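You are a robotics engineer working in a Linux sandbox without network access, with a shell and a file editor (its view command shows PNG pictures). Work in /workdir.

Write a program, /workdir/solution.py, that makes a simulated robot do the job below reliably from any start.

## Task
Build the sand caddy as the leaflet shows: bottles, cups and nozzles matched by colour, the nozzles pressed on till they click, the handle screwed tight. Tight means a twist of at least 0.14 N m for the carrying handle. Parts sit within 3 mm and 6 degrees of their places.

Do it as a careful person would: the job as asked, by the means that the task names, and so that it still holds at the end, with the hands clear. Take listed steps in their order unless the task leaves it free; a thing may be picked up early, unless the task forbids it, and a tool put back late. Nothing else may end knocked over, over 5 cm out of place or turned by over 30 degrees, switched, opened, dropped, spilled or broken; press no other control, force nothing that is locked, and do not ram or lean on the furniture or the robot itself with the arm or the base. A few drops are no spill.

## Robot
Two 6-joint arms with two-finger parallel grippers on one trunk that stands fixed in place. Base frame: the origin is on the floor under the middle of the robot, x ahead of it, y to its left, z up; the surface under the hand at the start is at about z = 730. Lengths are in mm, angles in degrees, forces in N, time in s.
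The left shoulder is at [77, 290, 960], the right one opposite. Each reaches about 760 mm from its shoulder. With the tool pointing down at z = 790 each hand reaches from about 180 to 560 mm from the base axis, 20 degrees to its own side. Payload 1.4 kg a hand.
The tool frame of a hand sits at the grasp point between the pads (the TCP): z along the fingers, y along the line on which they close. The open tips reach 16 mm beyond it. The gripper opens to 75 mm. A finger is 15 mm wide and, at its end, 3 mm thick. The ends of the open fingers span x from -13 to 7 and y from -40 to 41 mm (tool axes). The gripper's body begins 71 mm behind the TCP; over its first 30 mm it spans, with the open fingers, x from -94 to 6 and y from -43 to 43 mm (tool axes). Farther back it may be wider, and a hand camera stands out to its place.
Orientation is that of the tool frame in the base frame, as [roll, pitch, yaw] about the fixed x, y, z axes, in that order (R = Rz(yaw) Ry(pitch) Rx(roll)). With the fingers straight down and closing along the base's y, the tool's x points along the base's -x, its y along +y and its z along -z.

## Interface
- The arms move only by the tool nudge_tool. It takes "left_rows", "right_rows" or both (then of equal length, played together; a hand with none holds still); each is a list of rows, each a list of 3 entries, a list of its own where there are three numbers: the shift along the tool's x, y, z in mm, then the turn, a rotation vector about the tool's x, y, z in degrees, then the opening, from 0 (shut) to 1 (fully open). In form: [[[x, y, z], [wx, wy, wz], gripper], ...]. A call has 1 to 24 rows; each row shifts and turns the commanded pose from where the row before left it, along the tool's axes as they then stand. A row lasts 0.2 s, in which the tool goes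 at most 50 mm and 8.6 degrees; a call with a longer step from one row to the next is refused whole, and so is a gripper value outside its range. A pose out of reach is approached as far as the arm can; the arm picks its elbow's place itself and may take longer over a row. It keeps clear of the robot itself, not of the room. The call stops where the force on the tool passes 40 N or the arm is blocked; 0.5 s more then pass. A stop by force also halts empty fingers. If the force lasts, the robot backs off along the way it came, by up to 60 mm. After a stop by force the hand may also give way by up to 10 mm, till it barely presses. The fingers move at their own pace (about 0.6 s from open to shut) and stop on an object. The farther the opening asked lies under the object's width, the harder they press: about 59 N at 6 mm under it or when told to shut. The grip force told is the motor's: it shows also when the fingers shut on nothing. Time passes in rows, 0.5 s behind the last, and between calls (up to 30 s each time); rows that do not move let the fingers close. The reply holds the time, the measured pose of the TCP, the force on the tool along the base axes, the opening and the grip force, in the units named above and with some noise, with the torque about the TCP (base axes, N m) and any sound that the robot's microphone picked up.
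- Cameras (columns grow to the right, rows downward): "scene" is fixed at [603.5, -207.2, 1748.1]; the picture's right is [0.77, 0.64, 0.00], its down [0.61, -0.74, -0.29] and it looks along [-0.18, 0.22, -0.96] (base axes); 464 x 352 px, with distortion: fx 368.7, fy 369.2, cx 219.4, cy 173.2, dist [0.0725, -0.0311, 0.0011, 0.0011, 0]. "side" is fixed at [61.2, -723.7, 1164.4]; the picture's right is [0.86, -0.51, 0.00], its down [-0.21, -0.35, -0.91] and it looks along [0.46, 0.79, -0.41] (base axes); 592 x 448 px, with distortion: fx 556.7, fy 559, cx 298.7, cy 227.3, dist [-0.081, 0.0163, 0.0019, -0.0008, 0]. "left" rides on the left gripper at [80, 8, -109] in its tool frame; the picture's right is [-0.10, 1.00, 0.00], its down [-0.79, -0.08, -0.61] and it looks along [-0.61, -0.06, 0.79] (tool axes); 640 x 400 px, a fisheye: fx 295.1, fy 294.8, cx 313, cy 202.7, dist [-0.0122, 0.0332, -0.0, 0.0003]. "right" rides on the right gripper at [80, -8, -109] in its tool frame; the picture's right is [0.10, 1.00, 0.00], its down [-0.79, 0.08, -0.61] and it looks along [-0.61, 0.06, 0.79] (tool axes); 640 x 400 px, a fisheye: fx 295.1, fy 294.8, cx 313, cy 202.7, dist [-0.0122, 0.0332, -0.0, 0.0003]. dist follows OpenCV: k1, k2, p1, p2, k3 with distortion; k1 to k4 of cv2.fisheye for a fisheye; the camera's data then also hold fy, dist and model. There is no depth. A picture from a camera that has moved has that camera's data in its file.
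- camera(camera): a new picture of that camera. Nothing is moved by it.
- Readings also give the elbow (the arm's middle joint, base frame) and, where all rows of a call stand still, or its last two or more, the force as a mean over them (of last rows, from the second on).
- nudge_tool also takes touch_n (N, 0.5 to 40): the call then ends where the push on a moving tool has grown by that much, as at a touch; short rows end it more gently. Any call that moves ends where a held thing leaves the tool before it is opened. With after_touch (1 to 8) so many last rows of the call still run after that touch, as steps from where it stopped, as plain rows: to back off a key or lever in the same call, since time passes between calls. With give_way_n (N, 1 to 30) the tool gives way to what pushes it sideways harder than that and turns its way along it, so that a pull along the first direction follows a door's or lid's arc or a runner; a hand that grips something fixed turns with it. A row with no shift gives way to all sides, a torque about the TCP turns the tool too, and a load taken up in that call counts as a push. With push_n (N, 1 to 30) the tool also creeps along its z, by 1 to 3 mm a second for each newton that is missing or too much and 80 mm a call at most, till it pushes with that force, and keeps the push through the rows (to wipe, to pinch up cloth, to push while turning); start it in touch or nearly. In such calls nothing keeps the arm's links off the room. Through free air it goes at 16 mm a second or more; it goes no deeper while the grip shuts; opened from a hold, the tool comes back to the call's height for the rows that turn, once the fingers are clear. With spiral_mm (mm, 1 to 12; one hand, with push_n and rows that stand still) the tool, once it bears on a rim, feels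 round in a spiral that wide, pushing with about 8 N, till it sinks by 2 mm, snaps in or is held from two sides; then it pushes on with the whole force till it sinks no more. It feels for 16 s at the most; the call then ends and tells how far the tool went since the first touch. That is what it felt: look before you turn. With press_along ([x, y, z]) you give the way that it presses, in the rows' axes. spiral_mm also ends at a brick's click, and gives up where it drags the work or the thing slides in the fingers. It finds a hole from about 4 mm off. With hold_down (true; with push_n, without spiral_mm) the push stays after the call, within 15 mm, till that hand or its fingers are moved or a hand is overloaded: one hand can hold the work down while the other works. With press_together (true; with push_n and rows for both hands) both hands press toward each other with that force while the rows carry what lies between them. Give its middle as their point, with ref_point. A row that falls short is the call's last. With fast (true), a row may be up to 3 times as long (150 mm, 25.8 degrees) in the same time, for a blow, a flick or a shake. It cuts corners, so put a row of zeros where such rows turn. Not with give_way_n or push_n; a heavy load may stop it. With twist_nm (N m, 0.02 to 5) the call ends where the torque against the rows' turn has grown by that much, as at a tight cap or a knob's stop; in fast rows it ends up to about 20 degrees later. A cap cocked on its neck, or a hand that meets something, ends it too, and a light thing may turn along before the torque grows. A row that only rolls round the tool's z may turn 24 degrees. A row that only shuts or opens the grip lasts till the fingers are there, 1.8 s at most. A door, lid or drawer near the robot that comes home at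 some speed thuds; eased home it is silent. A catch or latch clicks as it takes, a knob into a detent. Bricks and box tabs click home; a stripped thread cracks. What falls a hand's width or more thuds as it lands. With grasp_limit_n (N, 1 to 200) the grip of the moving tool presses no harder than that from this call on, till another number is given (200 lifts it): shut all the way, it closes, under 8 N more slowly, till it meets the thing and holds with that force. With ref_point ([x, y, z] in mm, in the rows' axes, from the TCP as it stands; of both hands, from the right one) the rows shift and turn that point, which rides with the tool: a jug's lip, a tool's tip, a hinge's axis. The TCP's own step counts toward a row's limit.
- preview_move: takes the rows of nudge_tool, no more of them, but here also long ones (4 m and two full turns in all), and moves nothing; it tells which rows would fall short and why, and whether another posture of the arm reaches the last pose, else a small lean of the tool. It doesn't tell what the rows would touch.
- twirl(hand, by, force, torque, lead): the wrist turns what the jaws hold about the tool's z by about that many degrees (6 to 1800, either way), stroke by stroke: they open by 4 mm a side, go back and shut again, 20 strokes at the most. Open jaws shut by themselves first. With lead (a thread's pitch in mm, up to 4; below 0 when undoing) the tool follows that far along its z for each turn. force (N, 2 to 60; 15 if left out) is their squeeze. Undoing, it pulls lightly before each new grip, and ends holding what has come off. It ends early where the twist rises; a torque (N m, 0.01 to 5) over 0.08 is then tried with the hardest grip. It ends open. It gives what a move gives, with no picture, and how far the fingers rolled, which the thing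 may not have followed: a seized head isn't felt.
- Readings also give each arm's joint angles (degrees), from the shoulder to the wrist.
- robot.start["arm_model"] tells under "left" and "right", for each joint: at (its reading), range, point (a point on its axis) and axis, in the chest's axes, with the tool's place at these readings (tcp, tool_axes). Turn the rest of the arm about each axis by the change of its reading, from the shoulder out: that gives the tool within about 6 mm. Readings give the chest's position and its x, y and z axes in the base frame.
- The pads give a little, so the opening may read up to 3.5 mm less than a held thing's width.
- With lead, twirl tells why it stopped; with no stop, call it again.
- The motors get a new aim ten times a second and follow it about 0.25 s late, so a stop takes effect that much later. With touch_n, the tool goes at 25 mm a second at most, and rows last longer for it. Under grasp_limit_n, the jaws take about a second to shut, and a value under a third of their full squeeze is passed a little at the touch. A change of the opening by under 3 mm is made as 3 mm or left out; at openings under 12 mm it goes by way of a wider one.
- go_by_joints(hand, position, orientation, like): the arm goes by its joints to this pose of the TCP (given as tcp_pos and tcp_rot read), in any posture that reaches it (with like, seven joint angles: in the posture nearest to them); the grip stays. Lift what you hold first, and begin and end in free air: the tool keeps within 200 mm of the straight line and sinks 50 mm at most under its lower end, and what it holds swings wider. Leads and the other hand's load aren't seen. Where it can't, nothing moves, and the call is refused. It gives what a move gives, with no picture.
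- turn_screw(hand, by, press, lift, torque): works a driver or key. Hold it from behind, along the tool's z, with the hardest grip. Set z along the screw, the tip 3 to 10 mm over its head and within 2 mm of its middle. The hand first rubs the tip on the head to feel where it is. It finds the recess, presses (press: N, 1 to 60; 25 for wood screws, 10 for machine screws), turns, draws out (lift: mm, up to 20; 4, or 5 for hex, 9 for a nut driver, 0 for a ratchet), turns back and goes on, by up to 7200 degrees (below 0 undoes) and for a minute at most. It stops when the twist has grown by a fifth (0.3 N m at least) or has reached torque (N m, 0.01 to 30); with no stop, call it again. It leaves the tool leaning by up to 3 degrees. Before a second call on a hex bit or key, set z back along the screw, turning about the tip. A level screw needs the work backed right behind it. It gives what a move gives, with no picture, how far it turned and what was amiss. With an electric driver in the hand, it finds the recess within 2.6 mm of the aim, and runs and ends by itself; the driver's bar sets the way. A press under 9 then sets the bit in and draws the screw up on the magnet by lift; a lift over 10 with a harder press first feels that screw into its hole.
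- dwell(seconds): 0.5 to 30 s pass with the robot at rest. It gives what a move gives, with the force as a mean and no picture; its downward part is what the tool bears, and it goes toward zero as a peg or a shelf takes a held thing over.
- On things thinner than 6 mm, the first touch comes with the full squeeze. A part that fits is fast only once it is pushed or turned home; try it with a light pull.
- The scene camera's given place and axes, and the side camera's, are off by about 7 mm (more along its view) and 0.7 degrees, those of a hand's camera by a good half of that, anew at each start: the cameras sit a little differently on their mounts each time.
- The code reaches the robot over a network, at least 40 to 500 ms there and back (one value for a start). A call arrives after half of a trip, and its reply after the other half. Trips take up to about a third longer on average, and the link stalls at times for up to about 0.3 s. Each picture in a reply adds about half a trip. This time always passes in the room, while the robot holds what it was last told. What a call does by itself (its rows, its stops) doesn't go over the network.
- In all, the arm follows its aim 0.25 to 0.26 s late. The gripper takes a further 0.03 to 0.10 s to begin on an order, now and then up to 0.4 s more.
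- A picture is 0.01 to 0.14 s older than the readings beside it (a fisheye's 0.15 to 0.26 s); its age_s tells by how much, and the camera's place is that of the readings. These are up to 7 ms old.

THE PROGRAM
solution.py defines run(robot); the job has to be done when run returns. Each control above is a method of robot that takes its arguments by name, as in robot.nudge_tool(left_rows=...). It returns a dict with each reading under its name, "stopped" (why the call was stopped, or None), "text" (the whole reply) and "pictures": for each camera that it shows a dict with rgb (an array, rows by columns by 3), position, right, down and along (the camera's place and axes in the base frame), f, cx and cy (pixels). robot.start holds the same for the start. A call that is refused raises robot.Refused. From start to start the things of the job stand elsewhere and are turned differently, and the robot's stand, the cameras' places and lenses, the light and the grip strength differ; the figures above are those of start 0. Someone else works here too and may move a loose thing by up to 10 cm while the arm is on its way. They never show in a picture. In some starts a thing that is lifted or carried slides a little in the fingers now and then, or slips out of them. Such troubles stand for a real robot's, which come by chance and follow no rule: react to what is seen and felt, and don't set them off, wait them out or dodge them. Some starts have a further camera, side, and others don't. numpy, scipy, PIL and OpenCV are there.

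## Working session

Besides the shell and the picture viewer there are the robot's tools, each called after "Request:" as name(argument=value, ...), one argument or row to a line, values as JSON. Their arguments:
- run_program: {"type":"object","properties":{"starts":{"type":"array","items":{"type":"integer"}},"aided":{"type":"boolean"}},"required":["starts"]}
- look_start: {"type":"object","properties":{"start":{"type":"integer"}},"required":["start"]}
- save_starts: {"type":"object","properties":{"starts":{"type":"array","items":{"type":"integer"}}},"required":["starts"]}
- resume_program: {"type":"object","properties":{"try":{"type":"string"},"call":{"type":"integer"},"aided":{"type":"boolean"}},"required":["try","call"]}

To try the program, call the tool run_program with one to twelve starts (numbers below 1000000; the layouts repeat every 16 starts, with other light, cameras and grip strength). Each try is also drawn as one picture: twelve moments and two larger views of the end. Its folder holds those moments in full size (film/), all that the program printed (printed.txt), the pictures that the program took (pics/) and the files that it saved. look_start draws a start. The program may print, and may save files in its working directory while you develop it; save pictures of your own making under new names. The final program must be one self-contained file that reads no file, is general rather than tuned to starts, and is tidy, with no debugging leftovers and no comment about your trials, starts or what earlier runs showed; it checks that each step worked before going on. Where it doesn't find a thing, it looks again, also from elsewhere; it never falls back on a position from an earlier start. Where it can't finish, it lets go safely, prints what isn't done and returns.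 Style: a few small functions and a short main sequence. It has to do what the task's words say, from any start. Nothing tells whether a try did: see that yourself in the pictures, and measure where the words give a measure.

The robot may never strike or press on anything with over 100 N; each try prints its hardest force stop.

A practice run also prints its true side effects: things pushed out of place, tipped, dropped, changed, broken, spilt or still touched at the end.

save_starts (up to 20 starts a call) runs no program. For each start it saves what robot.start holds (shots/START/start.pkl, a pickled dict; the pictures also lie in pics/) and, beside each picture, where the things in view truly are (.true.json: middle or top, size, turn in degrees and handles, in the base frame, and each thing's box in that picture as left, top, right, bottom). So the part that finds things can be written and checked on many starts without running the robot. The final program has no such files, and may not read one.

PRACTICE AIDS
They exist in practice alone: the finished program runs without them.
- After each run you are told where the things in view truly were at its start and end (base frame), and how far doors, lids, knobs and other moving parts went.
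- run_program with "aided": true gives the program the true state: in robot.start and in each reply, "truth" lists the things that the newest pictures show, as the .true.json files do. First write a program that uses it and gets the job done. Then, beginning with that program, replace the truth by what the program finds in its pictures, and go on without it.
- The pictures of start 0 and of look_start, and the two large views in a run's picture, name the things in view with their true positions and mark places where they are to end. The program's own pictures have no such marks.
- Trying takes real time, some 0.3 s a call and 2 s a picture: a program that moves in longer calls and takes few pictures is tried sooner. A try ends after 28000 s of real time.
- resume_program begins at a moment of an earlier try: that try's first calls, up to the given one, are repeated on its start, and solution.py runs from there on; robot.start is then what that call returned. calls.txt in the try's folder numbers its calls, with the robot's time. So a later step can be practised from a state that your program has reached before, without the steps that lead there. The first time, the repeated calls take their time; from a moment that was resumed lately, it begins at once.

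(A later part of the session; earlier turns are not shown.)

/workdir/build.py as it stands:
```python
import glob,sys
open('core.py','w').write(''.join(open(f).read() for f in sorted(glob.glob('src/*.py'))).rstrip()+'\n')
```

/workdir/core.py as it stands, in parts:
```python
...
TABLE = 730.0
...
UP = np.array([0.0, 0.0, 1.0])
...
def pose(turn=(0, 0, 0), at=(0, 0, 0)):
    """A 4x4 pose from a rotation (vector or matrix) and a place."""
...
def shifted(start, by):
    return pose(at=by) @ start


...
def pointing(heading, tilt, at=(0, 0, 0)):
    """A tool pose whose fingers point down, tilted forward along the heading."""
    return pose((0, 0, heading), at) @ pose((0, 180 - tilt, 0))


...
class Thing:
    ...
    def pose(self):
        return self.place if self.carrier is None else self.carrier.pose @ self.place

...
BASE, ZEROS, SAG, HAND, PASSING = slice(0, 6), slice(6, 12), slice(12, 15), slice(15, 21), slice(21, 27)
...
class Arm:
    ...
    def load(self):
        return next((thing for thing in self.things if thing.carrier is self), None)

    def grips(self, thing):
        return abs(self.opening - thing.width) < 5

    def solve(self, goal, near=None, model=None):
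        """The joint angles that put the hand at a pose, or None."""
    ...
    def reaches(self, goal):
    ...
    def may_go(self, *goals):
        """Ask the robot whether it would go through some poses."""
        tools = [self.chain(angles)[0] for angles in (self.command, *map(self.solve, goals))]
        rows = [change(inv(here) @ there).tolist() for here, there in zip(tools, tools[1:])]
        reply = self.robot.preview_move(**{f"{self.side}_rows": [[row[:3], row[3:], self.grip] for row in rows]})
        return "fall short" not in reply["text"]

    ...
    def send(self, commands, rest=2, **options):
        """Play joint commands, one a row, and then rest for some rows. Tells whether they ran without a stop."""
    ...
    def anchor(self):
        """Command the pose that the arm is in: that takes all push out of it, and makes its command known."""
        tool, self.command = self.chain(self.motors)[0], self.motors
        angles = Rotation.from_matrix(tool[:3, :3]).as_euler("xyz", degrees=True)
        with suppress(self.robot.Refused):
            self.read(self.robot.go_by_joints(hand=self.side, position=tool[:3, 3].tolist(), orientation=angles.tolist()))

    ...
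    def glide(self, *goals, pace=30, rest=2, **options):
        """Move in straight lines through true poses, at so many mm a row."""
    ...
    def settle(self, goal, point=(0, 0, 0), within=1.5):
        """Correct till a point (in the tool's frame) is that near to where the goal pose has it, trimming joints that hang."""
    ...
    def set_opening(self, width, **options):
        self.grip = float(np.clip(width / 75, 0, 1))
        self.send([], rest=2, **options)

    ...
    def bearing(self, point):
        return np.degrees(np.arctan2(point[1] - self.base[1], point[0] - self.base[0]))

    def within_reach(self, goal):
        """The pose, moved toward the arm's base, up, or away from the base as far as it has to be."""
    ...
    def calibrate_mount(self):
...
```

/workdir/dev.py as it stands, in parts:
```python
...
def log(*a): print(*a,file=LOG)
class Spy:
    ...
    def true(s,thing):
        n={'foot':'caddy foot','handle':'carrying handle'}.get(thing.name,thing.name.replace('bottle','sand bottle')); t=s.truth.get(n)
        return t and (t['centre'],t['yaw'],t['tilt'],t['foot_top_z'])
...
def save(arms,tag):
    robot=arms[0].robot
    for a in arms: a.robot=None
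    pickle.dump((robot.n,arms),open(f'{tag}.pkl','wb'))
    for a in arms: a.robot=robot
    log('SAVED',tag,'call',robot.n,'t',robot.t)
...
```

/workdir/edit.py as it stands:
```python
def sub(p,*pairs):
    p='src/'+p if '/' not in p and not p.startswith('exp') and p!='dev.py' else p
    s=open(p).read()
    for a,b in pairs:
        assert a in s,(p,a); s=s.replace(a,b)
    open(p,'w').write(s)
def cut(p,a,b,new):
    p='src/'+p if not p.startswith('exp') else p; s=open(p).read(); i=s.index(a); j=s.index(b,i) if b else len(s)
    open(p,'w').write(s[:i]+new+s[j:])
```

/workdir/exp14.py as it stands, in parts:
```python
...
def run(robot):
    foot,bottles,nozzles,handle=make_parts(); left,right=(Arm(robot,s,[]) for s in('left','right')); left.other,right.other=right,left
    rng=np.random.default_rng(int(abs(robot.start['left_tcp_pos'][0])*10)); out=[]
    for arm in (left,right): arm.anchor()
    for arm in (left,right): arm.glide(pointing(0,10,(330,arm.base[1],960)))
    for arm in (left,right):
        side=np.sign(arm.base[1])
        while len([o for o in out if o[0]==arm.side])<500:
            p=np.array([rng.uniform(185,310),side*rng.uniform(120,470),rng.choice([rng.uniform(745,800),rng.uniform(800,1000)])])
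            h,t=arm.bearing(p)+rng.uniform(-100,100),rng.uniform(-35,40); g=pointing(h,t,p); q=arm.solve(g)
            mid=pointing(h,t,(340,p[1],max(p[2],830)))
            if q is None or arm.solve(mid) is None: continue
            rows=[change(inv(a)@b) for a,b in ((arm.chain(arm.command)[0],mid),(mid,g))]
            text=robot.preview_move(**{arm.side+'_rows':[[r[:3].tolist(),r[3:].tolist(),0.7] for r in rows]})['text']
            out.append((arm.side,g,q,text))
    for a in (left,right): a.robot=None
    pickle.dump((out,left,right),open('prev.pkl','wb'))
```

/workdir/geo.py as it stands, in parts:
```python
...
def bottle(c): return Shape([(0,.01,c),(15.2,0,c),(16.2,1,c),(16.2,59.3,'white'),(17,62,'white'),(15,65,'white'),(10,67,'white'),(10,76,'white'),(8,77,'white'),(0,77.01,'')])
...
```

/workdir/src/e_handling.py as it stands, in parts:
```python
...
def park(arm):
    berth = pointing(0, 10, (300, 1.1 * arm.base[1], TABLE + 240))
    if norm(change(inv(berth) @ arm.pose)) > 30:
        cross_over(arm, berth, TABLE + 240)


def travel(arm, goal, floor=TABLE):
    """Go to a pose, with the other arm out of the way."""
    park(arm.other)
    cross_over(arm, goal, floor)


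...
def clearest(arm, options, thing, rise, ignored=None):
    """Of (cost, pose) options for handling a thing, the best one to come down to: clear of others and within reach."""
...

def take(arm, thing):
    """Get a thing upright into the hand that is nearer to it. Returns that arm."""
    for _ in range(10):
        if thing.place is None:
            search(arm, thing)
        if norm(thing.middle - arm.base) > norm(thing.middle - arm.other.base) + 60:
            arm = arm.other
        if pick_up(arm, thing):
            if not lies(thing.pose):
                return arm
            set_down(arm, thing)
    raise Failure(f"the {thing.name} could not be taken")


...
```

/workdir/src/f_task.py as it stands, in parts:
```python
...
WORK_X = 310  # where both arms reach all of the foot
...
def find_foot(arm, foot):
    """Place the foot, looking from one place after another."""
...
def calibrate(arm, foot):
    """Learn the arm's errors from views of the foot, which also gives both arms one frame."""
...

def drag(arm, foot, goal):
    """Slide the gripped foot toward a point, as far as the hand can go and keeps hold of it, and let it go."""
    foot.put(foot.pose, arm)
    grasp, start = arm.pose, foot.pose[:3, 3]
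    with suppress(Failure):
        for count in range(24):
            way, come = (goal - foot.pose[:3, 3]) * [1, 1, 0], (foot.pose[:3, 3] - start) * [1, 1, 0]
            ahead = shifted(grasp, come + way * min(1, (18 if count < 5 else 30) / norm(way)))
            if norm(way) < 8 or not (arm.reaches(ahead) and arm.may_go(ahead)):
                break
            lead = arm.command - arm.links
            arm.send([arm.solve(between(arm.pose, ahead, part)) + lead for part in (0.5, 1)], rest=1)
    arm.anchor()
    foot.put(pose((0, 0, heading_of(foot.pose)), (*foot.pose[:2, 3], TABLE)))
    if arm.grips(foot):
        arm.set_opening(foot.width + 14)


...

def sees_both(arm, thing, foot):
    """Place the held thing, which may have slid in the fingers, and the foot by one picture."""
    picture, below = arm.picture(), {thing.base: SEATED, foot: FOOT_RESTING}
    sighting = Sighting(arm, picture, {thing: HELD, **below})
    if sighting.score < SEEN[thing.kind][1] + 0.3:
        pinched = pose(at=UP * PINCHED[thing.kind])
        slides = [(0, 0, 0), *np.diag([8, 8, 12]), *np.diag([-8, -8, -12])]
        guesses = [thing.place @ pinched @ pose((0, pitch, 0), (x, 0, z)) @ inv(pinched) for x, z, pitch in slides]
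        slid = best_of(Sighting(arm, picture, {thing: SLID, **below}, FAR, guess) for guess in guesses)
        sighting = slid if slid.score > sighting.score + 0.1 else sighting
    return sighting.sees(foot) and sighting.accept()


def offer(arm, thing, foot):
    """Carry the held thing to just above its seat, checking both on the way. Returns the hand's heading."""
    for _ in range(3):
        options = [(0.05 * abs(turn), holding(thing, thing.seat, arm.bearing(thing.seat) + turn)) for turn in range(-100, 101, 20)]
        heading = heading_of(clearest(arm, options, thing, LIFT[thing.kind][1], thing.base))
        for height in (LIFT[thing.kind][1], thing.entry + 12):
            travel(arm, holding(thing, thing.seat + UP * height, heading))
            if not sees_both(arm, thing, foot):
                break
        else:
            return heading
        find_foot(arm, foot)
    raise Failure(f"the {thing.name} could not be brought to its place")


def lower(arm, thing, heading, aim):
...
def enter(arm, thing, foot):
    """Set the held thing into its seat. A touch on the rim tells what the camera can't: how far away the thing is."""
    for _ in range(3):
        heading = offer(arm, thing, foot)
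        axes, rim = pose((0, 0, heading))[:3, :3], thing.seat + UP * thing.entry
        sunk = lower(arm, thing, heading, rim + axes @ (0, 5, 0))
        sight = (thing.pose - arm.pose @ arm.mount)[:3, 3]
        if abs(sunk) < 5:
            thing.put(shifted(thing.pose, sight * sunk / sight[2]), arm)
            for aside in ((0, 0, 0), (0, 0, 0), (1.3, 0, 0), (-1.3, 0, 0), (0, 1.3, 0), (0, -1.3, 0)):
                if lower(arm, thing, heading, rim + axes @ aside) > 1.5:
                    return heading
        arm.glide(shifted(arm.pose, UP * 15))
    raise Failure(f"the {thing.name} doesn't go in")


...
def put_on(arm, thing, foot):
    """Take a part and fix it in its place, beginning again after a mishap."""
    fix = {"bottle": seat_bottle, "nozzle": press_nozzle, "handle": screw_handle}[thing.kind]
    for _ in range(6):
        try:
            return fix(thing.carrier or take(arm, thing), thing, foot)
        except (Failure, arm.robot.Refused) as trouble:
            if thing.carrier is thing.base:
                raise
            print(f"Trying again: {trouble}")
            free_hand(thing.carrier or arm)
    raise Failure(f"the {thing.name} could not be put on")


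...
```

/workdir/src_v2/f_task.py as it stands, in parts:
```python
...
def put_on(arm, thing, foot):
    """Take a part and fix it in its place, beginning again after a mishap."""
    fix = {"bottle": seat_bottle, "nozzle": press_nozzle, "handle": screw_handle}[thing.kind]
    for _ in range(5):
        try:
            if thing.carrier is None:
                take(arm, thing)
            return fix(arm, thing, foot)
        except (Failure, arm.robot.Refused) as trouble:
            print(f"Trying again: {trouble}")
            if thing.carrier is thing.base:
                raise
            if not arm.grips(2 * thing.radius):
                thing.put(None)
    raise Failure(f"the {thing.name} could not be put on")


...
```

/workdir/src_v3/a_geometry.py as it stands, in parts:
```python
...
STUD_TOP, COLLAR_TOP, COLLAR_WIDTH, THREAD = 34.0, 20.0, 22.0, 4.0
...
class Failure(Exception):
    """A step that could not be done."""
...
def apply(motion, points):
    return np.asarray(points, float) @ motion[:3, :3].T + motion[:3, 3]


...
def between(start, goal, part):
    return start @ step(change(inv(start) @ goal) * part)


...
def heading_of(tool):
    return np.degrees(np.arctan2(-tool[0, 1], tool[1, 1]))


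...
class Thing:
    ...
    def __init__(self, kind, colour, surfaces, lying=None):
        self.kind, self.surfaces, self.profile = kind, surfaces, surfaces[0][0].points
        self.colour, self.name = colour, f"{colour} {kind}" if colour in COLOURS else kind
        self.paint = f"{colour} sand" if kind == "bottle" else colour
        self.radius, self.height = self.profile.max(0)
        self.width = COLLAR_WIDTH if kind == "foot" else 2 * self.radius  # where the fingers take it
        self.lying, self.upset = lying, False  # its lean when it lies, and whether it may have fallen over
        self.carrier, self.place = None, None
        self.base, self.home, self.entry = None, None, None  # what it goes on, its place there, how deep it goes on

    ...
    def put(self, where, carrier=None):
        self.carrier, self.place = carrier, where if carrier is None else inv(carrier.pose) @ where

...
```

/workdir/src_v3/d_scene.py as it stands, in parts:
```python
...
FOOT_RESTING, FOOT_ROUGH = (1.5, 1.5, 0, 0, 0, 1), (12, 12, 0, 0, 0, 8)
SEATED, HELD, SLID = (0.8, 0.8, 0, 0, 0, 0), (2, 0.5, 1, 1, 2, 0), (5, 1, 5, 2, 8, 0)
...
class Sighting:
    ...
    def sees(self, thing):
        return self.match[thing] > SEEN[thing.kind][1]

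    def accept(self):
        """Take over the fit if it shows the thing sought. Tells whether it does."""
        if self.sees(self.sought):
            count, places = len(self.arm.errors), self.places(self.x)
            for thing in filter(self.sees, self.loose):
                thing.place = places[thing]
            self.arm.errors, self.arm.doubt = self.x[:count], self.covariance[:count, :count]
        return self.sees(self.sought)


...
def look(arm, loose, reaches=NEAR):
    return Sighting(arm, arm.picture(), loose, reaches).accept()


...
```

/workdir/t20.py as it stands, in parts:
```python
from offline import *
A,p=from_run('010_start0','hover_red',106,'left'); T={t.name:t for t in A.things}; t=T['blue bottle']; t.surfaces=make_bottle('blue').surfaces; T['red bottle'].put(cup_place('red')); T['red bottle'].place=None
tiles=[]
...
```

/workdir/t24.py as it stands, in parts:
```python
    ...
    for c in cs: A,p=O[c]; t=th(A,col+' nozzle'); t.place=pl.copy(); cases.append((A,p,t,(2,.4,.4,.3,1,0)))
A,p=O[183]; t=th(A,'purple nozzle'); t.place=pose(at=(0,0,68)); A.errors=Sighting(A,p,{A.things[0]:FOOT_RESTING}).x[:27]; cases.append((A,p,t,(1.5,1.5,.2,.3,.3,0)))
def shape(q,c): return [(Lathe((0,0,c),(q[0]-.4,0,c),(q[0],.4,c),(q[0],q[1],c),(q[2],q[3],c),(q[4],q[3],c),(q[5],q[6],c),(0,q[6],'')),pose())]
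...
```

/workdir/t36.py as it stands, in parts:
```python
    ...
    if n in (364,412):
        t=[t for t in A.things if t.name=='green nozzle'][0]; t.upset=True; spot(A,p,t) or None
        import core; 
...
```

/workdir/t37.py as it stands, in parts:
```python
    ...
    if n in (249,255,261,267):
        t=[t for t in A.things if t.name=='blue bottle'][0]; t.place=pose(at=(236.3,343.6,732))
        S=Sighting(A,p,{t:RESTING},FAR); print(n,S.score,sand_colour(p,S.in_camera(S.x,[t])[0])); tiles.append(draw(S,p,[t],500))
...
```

```bash
cd /workdir && cat > t43.py <<'EOF'
import pickle, numpy as np, sys
from core import *
np.set_printoptions(precision=1,suppress=True,linewidth=200)
n,arms=pickle.load(open('runs/032_start4/end.pkl','rb'))
for arm in arms:
    arm.errors[BASE]*=0
    for x in (230,245,260,280):
        for y in (-60,0,60,120):
            y=y*np.sign(arm.base[1])
            c=np.array([x,y,TABLE+19]); ok=[]
            for tilt in range(-20,20,5):
                for turn in (0,35,-35,70,-70,100,-100):
                    t=pointing(arm.bearing(c)+turn,tilt,c)@pose(at=(0,0,-12))
                    if arm.reaches(t) and arm.reaches(shifted(t,UP*55)): ok.append((tilt,turn))
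            print(arm.side,x,y,ok,flush=True)
    break
EOF
time python3 t43.py
```

```text
left 230 -60.0 [(-20, 35), (-20, 70), (-20, 100)]
left 230 0.0 [(-20, 0), (-20, 35), (-20, 70), (-20, 100), (-15, 0), (-10, 0)]
left 230 60.0 [(-20, 0), (-20, 35), (-20, 70), (-20, 100), (-15, 0), (-10, 0)]
left 230 120.0 [(-20, 0), (-20, 35), (-20, 70), (-20, 100), (-15, 0), (-15, 100)]
left 245 -60.0 [(-20, 70), (-20, 100), (-15, 0), (-15, 35), (-15, 70), (-15, 100), (-10, 0), (-5, 0), (0, 0), (5, 0)]
left 245 0.0 [(-20, 0), (-20, 35), (-20, 70), (-20, 100), (-15, 0), (-15, 35), (-15, 70), (-15, 100), (-10, 0), (-10, 100), (-5, 0), (0, 0), (5, 0)]
left 245 60.0 [(-20, 0), (-20, 35), (-20, -35), (-20, 70), (-20, 100), (-15, 0), (-15, 35), (-15, -35), (-15, 70), (-15, 100), (-10, 0), (-10, -35), (-10, 100), (-5, 0), (-5, -35), (0, 0), (0, -35), (5, -35), (10, -35), (15, -35)]
left 245 120.0 [(-20, 0), (-20, 35), (-20, -35), (-20, 70), (-20, 100), (-15, 0), (-15, 35), (-15, -35), (-15, 70), (-15, 100), (-10, 0), (-10, -35), (-10, 100), (-5, 0), (-5, -35), (-5, 100), (0, -35), (0, 100), (5, -35), (10, -35), (15, -35)]
left 260 -60.0 [(-20, 70), (-20, 100), (-15, 35), (-15, -35), (-15, 70), (-15, 100), (-10, 0), (-10, 35), (-10, -35), (-10, 70), (-10, 100), (-5, 0), (-5, 35), (-5, -35), (-5, 70), (-5, 100), (0, 0), (0, -35), (5, 0), (5, -35), (10, 0), (10, -35), (15, 0), (15, -35), (15, -100)]
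left 260 0.0 [(-20, 0), (-20, 35), (-20, -35), (-20, 70), (-20, 100), (-15, 0), (-15, 35), (-15, -35), (-15, 70), (-15, 100), (-10, 0), (-10, 35), (-10, -35), (-10, 70), (-10, 100), (-5, 0), (-5, 35), (-5, -35), (-5, 70), (-5, 100), (0, 0), (0, -35), (0, 100), (5, 0), (5, -35), (10, 0), (10, -35), (15, 0), (15, -35)]
left 260 60.0 [(-20, 0), (-20, 35), (-20, -35), (-20, 70), (-20, 100), (-15, 0), (-15, 35), (-15, -35), (-15, 70), (-15, 100), (-10, 0), (-10, 35), (-10, -35), (-10, 70), (-10, 100), (-5, 0), (-5, 35), (-5, -35), (-5, 70), (-5, 100), (0, 0), (0, -35), (0, 100), (5, 0), (5, -35), (5, 100), (10, 0), (10, -35), (15, -35)]
left 260 120.0 [(-20, 0), (-20, 35), (-20, -35), (-20, 70), (-20, 100), (-15, 0), (-15, 35), (-15, -35), (-15, 70), (-15, 100), (-10, 0), (-10, 35), (-10, -35), (-10, 70), (-10, 100), (-5, 0), (-5, 35), (-5, -35), (-5, 70), (-5, 100), (0, 0), (0, -35), (0, 100), (5, -35), (5, 100), (10, -35), (10, 100), (15, -35), (15, 100)]
left 280 -60.0 [(-20, 70), (-20, 100), (-15, 35), (-15, -35), (-15, 70), (-15, 100), (-10, 0), (-10, 35), (-10, -35), (-10, 70), (-10, 100), (-5, 0), (-5, 35), (-5, -35), (-5, 70), (-5, 100), (0, 0), (0, 35), (0, -35), (0, 70), (0, 100), (5, 0), (5, 35), (5, -35), (5, 70), (5, 100), (5, -100), (10, 0), (10, -35), (10, -70), (10, 100), (10, -100), (15, 0), (15, -35), (15, -70), (15, -100)]
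left 280 0.0 [(-20, 0), (-20, 35), (-20, -35), (-20, 70), (-20, 100), (-15, 0), (-15, 35), (-15, -35), (-15, 70), (-15, 100), (-10, 0), (-10, 35), (-10, -35), (-10, 70), (-10, 100), (-5, 0), (-5, 35), (-5, -35), (-5, 70), (-5, 100), (0, 0), (0, 35), (0, -35), (0, 70), (0, 100), (5, 0), (5, 35), (5, -35), (5, 70), (5, -70), (5, 100), (5, -100), (10, 0), (10, -35), (10, -70), (10, 100), (10, -100), (15, 0), (15, -35), (15, -70), (15, 100), (15, -100)]
left 280 60.0 [(-20, 0), (-20, 35), (-20, -35), (-20, 70), (-20, 100), (-15, 0), (-15, 35), (-15, -35), (-15, 70), (-15, 100), (-10, 0), (-10, 35), (-10, -35), (-10, 70), (-10, 100), (-5, 0), (-5, 35), (-5, -35), (-5, 70), (-5, 100), (0, 0), (0, 35), (0, -35), (0, 70), (0, -70), (0, 100), (5, 0), (5, 35), (5, -35), (5, 70), (5, -70), (5, 100), (5, -100), (10, 0), (10, -35), (10, -70), (10, 100), (10, -100), (15, 0), (15, -35), (15, -70), (15, 100), (15, -100)]
left 280 120.0 [(-20, 0), (-20, 35), (-20, -35), (-20, 70), (-20, -70), (-20, 100), (-15, 0), (-15, 35), (-15, -35), (-15, 70), (-15, -70), (-15, 100), (-10, 0), (-10, 35), (-10, -35), (-10, 70), (-10, -70), (-10, 100), (-5, 0), (-5, 35), (-5, -35), (-5, 70), (-5, -70), (-5, 100), (0, 0), (0, 35), (0, -35), (0, 70), (0, -70), (0, 100), (5, 0), (5, 35), (5, -35), (5, 70), (5, -70), (5, 100), (10, 0), (10, -35), (10, -70), (10, 100), (10, -100), (15, 0), (15, -35), (15, -70), (15, 100), (15, -100)]
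real	0m3.439s
user	0m3.541s
sys	0m0.052s
```

```bash
cd /workdir && cat edit.py && cat > e1.py <<'EOF'
from edit import *
cut('src/f_task.py','def drag(arm, foot, goal):','def sees_both(','''def astray(foot):
    return norm(foot.place[:3, 3] - foot.berth) > 25


def drag(arm, foot):
    """Slide the gripped foot toward its berth, as far as the hand can go and keeps hold of it, and let it go."""
    foot.put(foot.pose, arm)
    grasp, start = arm.pose, foot.pose[:3, 3]
    with suppress(Failure):
        for count in range(24):
            way, come = (foot.berth - foot.pose[:3, 3]) * [1, 1, 0], (foot.pose[:3, 3] - start) * [1, 1, 0]
            ahead = shifted(grasp, come + way * min(1, (18 if count < 5 else 30) / norm(way)))
            if norm(way) < 8 or not (arm.reaches(ahead) and arm.may_go(ahead)):
                break
            lead = arm.command - arm.links
            arm.send([arm.solve(between(arm.pose, ahead, part)) + lead for part in (0.5, 1)], rest=1)
    arm.anchor()
    foot.put(pose((0, 0, heading_of(foot.pose)), (*foot.pose[:2, 3], TABLE)))
    if arm.grips(foot):
        arm.set_opening(foot.width + 14)


def collar_grasps(arm, foot):
    collar = apply(foot.pose, UP * (COLLAR_TOP - 1))
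    return [(0.2 * abs(tilt - 15) + 0.1 * abs(turn), pointing(arm.bearing(collar) + turn, tilt, collar) @ pose(at=-12 * UP))
            for tilt in range(-20, 45, 5) for turn in (0, 35, -35, 70)]


def draw_near(arm, foot):
    """Bring the foot to its berth, by the collar of its stud or, once bottles are in, by the one that leads the way."""
    bottles = [thing for thing in arm.things if thing.kind == "bottle" and thing.carrier is foot]
    for _ in range(6):
        if not astray(foot):
            return
        hold = min(bottles, key=lambda bottle: norm(bottle.middle - foot.berth), default=foot)
        planned, foot.width = hold.middle, hold.width
        grasp = clearest(arm, (standing_grasps if bottles else collar_grasps)(arm, hold), hold, 50, hold)
        arm.grip = (hold.width + 14) / 75
        travel(arm, shifted(grasp, UP * 50))
        if look(arm, {hold: SEATED, foot: FOOT_RESTING}):
            grasp = shifted(grasp, hold.middle - planned)
            arm.glide(grasp, pace=12)
            arm.settle(grasp)
            arm.set_opening(0)
            drag(arm, foot)
            arm.glide(arm.within_reach(shifted(arm.pose, UP * 65)))
        find_foot(arm, foot)
    raise Failure("the foot could not be drawn near")


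def set_up(left, right, foot):
    """Calibrate both arms and bring the foot within their reach."""
    for arm in (right, left):
        arm.anchor()
        arm.calibrate_mount()
        park(arm)
    find_foot(left, foot)
    near = min(left, right, key=lambda arm: norm(arm.base - foot.place[:3, 3]))
    calibrate(near, foot)
    foot.berth = np.array([WORK_X, np.clip(0.55 * foot.place[1, 3], -55, 55), TABLE])  # clear of both trays
    draw_near(near, foot)
    calibrate(near.other, foot)


''')
sub('src/f_task.py',
 ('    return sighting.sees(foot) and sighting.accept()','    return any(map(sighting.sees, below)) and sighting.accept()'),
 ('''            return heading
        find_foot(arm, foot)
    raise''','''            return heading
        find_foot(arm, foot)
        if astray(foot):
            raise Failure("the foot has been moved")
    raise'''),
 ('rim + axes @ aside) > 1.5:','rim + axes @ aside) > thing.entry / 6:'),
 ('''        try:
            return fix(thing.carrier or take(arm, thing), thing, foot)''','''        try:
            if thing.carrier is None:
                draw_near(nearer(arm, foot), foot)
            return fix(thing.carrier or take(arm, thing), thing, foot)'''))
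sub('src/e_handling.py',
 ('''def take(arm, thing):''','''def nearer(arm, thing):
    """The arm, or the other one if that is clearly nearer to a thing."""
    return arm.other if norm(thing.middle - arm.base) > norm(thing.middle - arm.other.base) + 60 else arm


def take(arm, thing):'''),
 ('''        if norm(thing.middle - arm.base) > norm(thing.middle - arm.other.base) + 60:
            arm = arm.other
''','''        arm = nearer(arm, thing)
'''))
sub('src/d_scene.py',('for thing in filter(self.sees, self.loose):','for thing in self.loose:'))
sub('src/a_geometry.py',('''        self.carrier, self.place = None, None
''','''        self.carrier, self.place, self.berth = None, None, None  # a berth is a point on the table where it is worked on
'''))
EOF
python3 e1.py && python3 build.py && python3 -c "import core"
```

```text
def sub(p,*pairs):
    p='src/'+p if '/' not in p and not p.startswith('exp') and p!='dev.py' else p
    s=open(p).read()
    for a,b in pairs:
        assert a in s,(p,a); s=s.replace(a,b)
    open(p,'w').write(s)
def cut(p,a,b,new):
    p='src/'+p if not p.startswith('exp') else p; s=open(p).read(); i=s.index(a); j=s.index(b,i) if b else len(s)
    open(p,'w').write(s[:i]+new+s[j:])Traceback (most recent call last):
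  File "/workdir/e1.py", line 2, in <module>
    cut('src/f_task.py','def drag(arm, foot, goal):','def sees_both(','''def astray(foot):
    ~~~^^^^^^^^^^^^^^^^^^^^^^^^^^^^^^^^^^^^^^^^^^^^^^^^^^^^^^^^^^^^^^^^^^^^^^^^^^^^^^^^^^^
        return norm(foot.place[:3, 3] - foot.berth) > 25
        ^^^^^^^^^^^^^^^^^^^^^^^^^^^^^^^^^^^^^^^^^^^^^^^^
    ...<61 lines>...
    
    
    ''')
    ^^^^
  File "/workdir/edit.py", line 8, in cut
    p='src/'+p if not p.startswith('exp') else p; s=open(p).read(); i=s.index(a); j=s.index(b,i) if b else len(s)
                                                    ~~~~^^^
FileNotFoundError: [Errno 2] No such file or directory: 'src/src/f_task.py'
```

```bash
cd /workdir && sed -i "s#'src/#'#g" e1.py && python3 e1.py && python3 build.py && python3 -c "import core" && cat > mover.py <<'EOF'
"""The whole program; before chosen parts the foot is dragged away behind the program's back."""
from dev import *
import dev, copy
_put=core.put_on; PLAN={}
def put_on(arm,thing,foot):
    if thing.name in PLAN:
        berth=foot.berth; foot.berth=berth+PLAN[thing.name]; old=foot.place
        log('MOVER away to',foot.berth)
        try: core.draw_near(nearer(arm,foot),foot)
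        except Failure as f: log('MOVER failed',f)
        log('MOVER done; est',foot.place[:3,3],'true',arm.robot.true(foot)); foot.berth=berth; foot.place=old
    return _put(arm,thing,foot)
core.put_on=put_on
_draw=core.draw_near
def draw_near(arm,foot):
    if astray(foot):
        log('DRAW call',arm.robot.n,arm.side,'from',foot.place[:3,3],'to',foot.berth,'true',arm.robot.true(foot)); _draw(arm,foot)
        log('DRAWN call',arm.robot.n,'at',foot.place[:3,3],'true',arm.robot.true(foot))
core.draw_near=draw_near
def run(robot):
    rng=np.random.default_rng(int(abs(robot.start['left_tcp_pos'][0])*10))
    names=[['blue bottle','green bottle','yellow bottle','red bottle'],['purple nozzle','green nozzle','red nozzle','handle']]
    for group in names:
        a=np.radians(rng.uniform(80,280)); r=rng.uniform(50,85)
        PLAN[str(rng.choice(group))]=np.array([max(r*np.cos(a),-66),r*np.sin(a),0])
    log('PLAN',PLAN)
    core.run(Spy(robot)); save(ARMS,'end')
EOF
echo "import sys; sys.path.insert(0,'/workdir'); from mover import run" > solution.py
```

```text
(no output)
```

Request:
run_program(
  starts=[101,3,6,9],
  aided=true,
)

```text
start 101: the program ran to its end; ended at 1372 s after 940 calls; force stops 0; side effects: none; picture: runs/034_start101/film.png
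truly, at the start (base frame, mm): caddy foot middle [443.0, -34.0, 747.0], turned -80.0 degrees; red sand bottle middle [507.0, 167.0, 772.0], turned -139.0 degrees; yellow sand bottle middle [505.0, 355.0, 772.0], turned -64.0 degrees; green sand bottle middle [508.0, 261.0, 772.0], turned -89.0 degrees; blue sand bottle middle [339.0, 346.0, 768.0], turned 129.0 degrees; purple sand bottle middle [423.0, 214.0, 772.0], turned -64.0 degrees; red nozzle middle [505.0, -325.0, 749.0], turned -93.0 degrees; yellow nozzle middle [414.0, -407.0, 749.0], turned -93.0 degrees; green nozzle middle [425.0, -237.0, 749.0], turned -93.0 degrees; blue nozzle middle [421.0, -321.0, 749.0], turned -93.0 degrees; purple nozzle middle [508.0, -240.0, 749.0], turned -93.0 degrees; carrying handle middle [500.0, -420.0, 812.0], turned -93.0 degrees; bottle tray middle [466.0, 261.0, 737.0], turned -89.0 degrees; nozzle tray middle [465.0, -328.0, 738.0], turned -93.0 degrees; teal t-shirt middle [701.0, 345.0, 762.0], its own corners (two of the hem, then the upper outer ends) [[622.0, 340.0, 731.0], [694.0, 349.0, 731.0], [750.0, 247.0, 731.0], [646.0, 422.0, 731.0]], the middle of its top edge [785.0, 323.0, 735.0], 20% lying open
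truly, at the end (base frame, mm): caddy foot middle [316.0, -25.0, 747.0], turned -79.0 degrees; red sand bottle middle [261.0, -35.0, 782.0], turned 160.0 degrees; yellow sand bottle middle [232.0, -235.0, 747.0], turned -52.0 degrees; green sand bottle middle [366.0, -48.0, 782.0], turned -131.0 degrees; blue sand bottle middle [354.0, 17.0, 782.0], turned 78.0 degrees; purple sand bottle middle [290.0, 24.0, 782.0], turned -97.0 degrees; red nozzle middle [505.0, -325.0, 749.0], turned -93.0 degrees; yellow nozzle middle [310.0, -83.0, 759.0], turned 32.0 degrees; green nozzle middle [366.0, -48.0, 827.0], turned -61.0 degrees; blue nozzle middle [354.0, 17.0, 827.0], turned -57.0 degrees; purple nozzle middle [290.0, 24.0, 827.0], turned -44.0 degrees; carrying handle middle [500.0, -420.0, 812.0], turned -93.0 degrees; nozzle tray middle [465.0, -328.0, 738.0], turned -93.0 degrees; bottle tray middle [466.0, 261.0, 737.0], turned -89.0 degrees; batik mat middle [680.0, -342.0, 754.0], its own corners [[761.0, -301.0, 731.0], [679.0, -440.0, 733.0], [738.0, -390.0, 754.0], [622.0, -274.0, 731.0]], 22% lying open
Trying again: the yellow nozzle doesn't go in
Trying again: the yellow nozzle has slipped out of the fingers
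Trying again: the yellow nozzle is nowhere to be seen
Trying again: the yellow nozzle is nowhere to be seen
Trying again: the yellow nozzle is nowhere to be seen
Trying again: the yellow nozzle is nowhere to be seen
Stopped: the yellow nozzle could not be put on. Not put on: yellow nozzle, red nozzle, handle.

start 3: the program ran to its end; ended at 1159 s after 887 calls; force stops 0; side effects: none; picture: runs/034_start3/film.png
truly, at the start (base frame, mm): caddy foot middle [491.0, 37.0, 747.0], turned -93.0 degrees; red sand bottle middle [557.0, 235.0, 772.0], turned -139.0 degrees; yellow sand bottle middle [554.0, 423.0, 772.0], turned -64.0 degrees; green sand bottle middle [558.0, 329.0, 772.0], turned -89.0 degrees; blue sand bottle middle [333.0, 336.0, 768.0], turned 150.0 degrees; purple sand bottle middle [472.0, 282.0, 772.0], turned -64.0 degrees; red nozzle middle [544.0, -227.0, 749.0], turned -92.0 degrees; yellow nozzle middle [455.0, -312.0, 749.0], turned -92.0 degrees; green nozzle middle [461.0, -142.0, 749.0], turned -92.0 degrees; blue nozzle middle [460.0, -226.0, 749.0], turned -92.0 degrees; purple nozzle middle [544.0, -142.0, 749.0], turned -92.0 degrees; carrying handle middle [541.0, -322.0, 812.0], turned -92.0 degrees; bottle tray middle [516.0, 329.0, 737.0], turned -89.0 degrees; nozzle tray middle [504.0, -231.0, 738.0], turned -92.0 degrees
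truly, at the end (base frame, mm): caddy foot middle [298.0, 2.0, 747.0], turned -107.0 degrees; red sand bottle middle [244.0, 20.0, 782.0], turned 72.0 degrees; yellow sand bottle middle [176.0, -194.0, 747.0], turned 3.0 degrees; green sand bottle middle [332.0, -43.0, 782.0], turned -128.0 degrees; blue sand bottle middle [350.0, 21.0, 782.0], turned 72.0 degrees; purple sand bottle middle [297.0, 57.0, 782.0], turned -125.0 degrees; red nozzle middle [544.0, -227.0, 749.0], turned -92.0 degrees; yellow nozzle middle [253.0, -256.0, 745.0], turned -178.0 degrees; green nozzle middle [332.0, -43.0, 827.0], turned -70.0 degrees; blue nozzle middle [350.0, 21.0, 827.0], turned -74.0 degrees; purple nozzle middle [297.0, 57.0, 827.0], turned -51.0 degrees; carrying handle middle [541.0, -322.0, 812.0], turned -92.0 degrees; bottle tray middle [516.0, 329.0, 737.0], turned -89.0 degrees; nozzle tray middle [504.0, -231.0, 738.0], turned -92.0 degrees
Trying again: the foot has been moved
Trying again: the yellow nozzle doesn't go in
Trying again: the yellow nozzle doesn't go in
Trying again: the yellow nozzle doesn't go in
Trying again: the yellow nozzle doesn't go in
Trying again: the yellow nozzle doesn't go in
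Trying again: the yellow nozzle doesn't go in
Stopped: the yellow nozzle could not be put on. Not put on: yellow nozzle, red nozzle, handle.

start 6: the program ran to its end; ended at 2019 s after 1671 calls; force stops 0; side effects: none; picture: runs/034_start6/film.png
truly, at the start (base frame, mm): caddy foot middle [461.0, 25.0, 747.0], turned -76.0 degrees; red sand bottle middle [503.0, 227.0, 772.0], turned -140.0 degrees; yellow sand bottle middle [503.0, 415.0, 772.0], turned -65.0 degrees; green sand bottle middle [505.0, 321.0, 772.0], turned -90.0 degrees; blue sand bottle middle [311.0, 332.0, 768.0], turned -59.0 degrees; purple sand bottle middle [419.0, 275.0, 772.0], turned -65.0 degrees; red nozzle middle [483.0, -246.0, 749.0], turned -97.0 degrees; yellow nozzle middle [387.0, -321.0, 749.0], turned -97.0 degrees; green nozzle middle [409.0, -152.0, 749.0], turned -97.0 degrees; blue nozzle middle [400.0, -236.0, 749.0], turned -97.0 degrees; purple nozzle middle [492.0, -161.0, 749.0], turned -97.0 degrees; carrying handle middle [471.0, -340.0, 812.0], turned -97.0 degrees; nozzle tray middle [443.0, -245.0, 738.0], turned -97.0 degrees; bottle tray middle [463.0, 321.0, 737.0], turned -90.0 degrees; batik mat middle [681.0, -292.0, 754.0], its own corners [[761.0, -251.0, 731.0], [679.0, -390.0, 733.0], [738.0, -340.0, 754.0], [622.0, -224.0, 731.0]], 22% lying open; caddy leaflet middle [727.0, 51.0, 863.0], turned -95.0 degrees
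truly, at the end (base frame, mm): caddy foot middle [299.0, 24.0, 747.0], turned -78.0 degrees; red sand bottle middle [243.0, 13.0, 782.0], turned 163.0 degrees; yellow sand bottle middle [293.0, -30.0, 782.0], turned -122.0 degrees; green sand bottle middle [351.0, 2.0, 782.0], turned -134.0 degrees; blue sand bottle middle [336.0, 66.0, 782.0], turned -115.0 degrees; purple sand bottle middle [270.0, 73.0, 782.0], turned -109.0 degrees; red nozzle middle [243.0, 13.0, 827.0], turned -76.0 degrees; yellow nozzle middle [293.0, -30.0, 827.0], turned -57.0 degrees; green nozzle middle [351.0, 2.0, 828.0], turned -72.0 degrees; blue nozzle middle [336.0, 66.0, 827.0], turned -62.0 degrees; purple nozzle middle [270.0, 73.0, 827.0], turned -62.0 degrees; carrying handle middle [299.0, 24.0, 829.0], turned 42.0 degrees; nozzle tray middle [443.0, -245.0, 738.0], turned -97.0 degrees; bottle tray middle [463.0, 321.0, 737.0], turned -90.0 degrees; batik mat middle [681.0, -292.0, 754.0], its own corners [[761.0, -251.0, 731.0], [679.0, -390.0, 733.0], [738.0, -340.0, 754.0], [622.0, -224.0, 731.0]], 22% lying open
Trying again: the foot has been moved
Trying again: the foot could not be drawn near
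Trying again: the foot could not be drawn near
The sand caddy is built.

start 9: the program ran to its end; ended at 1168 s after 816 calls; force stops 0; side effects: none; picture: runs/034_start9/film.png
truly, at the start (base frame, mm): caddy foot middle [448.0, -19.0, 747.0], turned -60.0 degrees; red sand bottle middle [499.0, 162.0, 772.0], turned -144.0 degrees; yellow sand bottle middle [511.0, 350.0, 772.0], turned -69.0 degrees; green sand bottle middle [507.0, 256.0, 772.0], turned -94.0 degrees; blue sand bottle middle [398.0, 316.0, 772.0], turned 71.0 degrees; purple sand bottle middle [418.0, 215.0, 772.0], turned -69.0 degrees; red nozzle middle [490.0, -303.0, 749.0], turned -94.0 degrees; yellow nozzle middle [399.0, -385.0, 749.0], turned -94.0 degrees; green nozzle middle [411.0, -215.0, 749.0], turned -94.0 degrees; blue nozzle middle [407.0, -299.0, 749.0], turned -94.0 degrees; purple nozzle middle [494.0, -219.0, 749.0], turned -94.0 degrees; carrying handle middle [484.0, -398.0, 812.0], turned -94.0 degrees; nozzle tray middle [450.0, -306.0, 738.0], turned -94.0 degrees; bottle tray middle [465.0, 258.0, 737.0], turned -94.0 degrees; caddy leaflet middle [720.0, -25.0, 863.0], turned -91.0 degrees
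truly, at the end (base frame, mm): caddy foot middle [312.0, -2.0, 747.0], turned -59.0 degrees; red sand bottle middle [264.0, -30.0, 782.0], turned 156.0 degrees; yellow sand bottle middle [325.0, -56.0, 782.0], turned -107.0 degrees; green sand bottle middle [368.0, -6.0, 782.0], turned -133.0 degrees; blue sand bottle middle [334.0, 50.0, 782.0], turned 47.0 degrees; purple sand bottle middle [270.0, 35.0, 782.0], turned -117.0 degrees; red nozzle middle [264.0, -30.0, 827.0], turned -80.0 degrees; yellow nozzle middle [325.0, -56.0, 827.0], turned -37.0 degrees; green nozzle middle [368.0, -6.0, 827.0], turned -61.0 degrees; blue nozzle middle [334.0, 50.0, 827.0], turned -59.0 degrees; purple nozzle middle [270.0, 35.0, 827.0], turned -54.0 degrees; carrying handle middle [312.0, -2.0, 829.0], turned -31.0 degrees; nozzle tray middle [450.0, -306.0, 738.0], turned -94.0 degrees; bottle tray middle [465.0, 258.0, 737.0], turned -94.0 degrees; batik mat middle [680.0, -342.0, 754.0], its own corners [[761.0, -301.0, 731.0], [679.0, -440.0, 733.0], [738.0, -390.0, 754.0], [622.0, -274.0, 731.0]], 22% lying open
The sand caddy is built.
```

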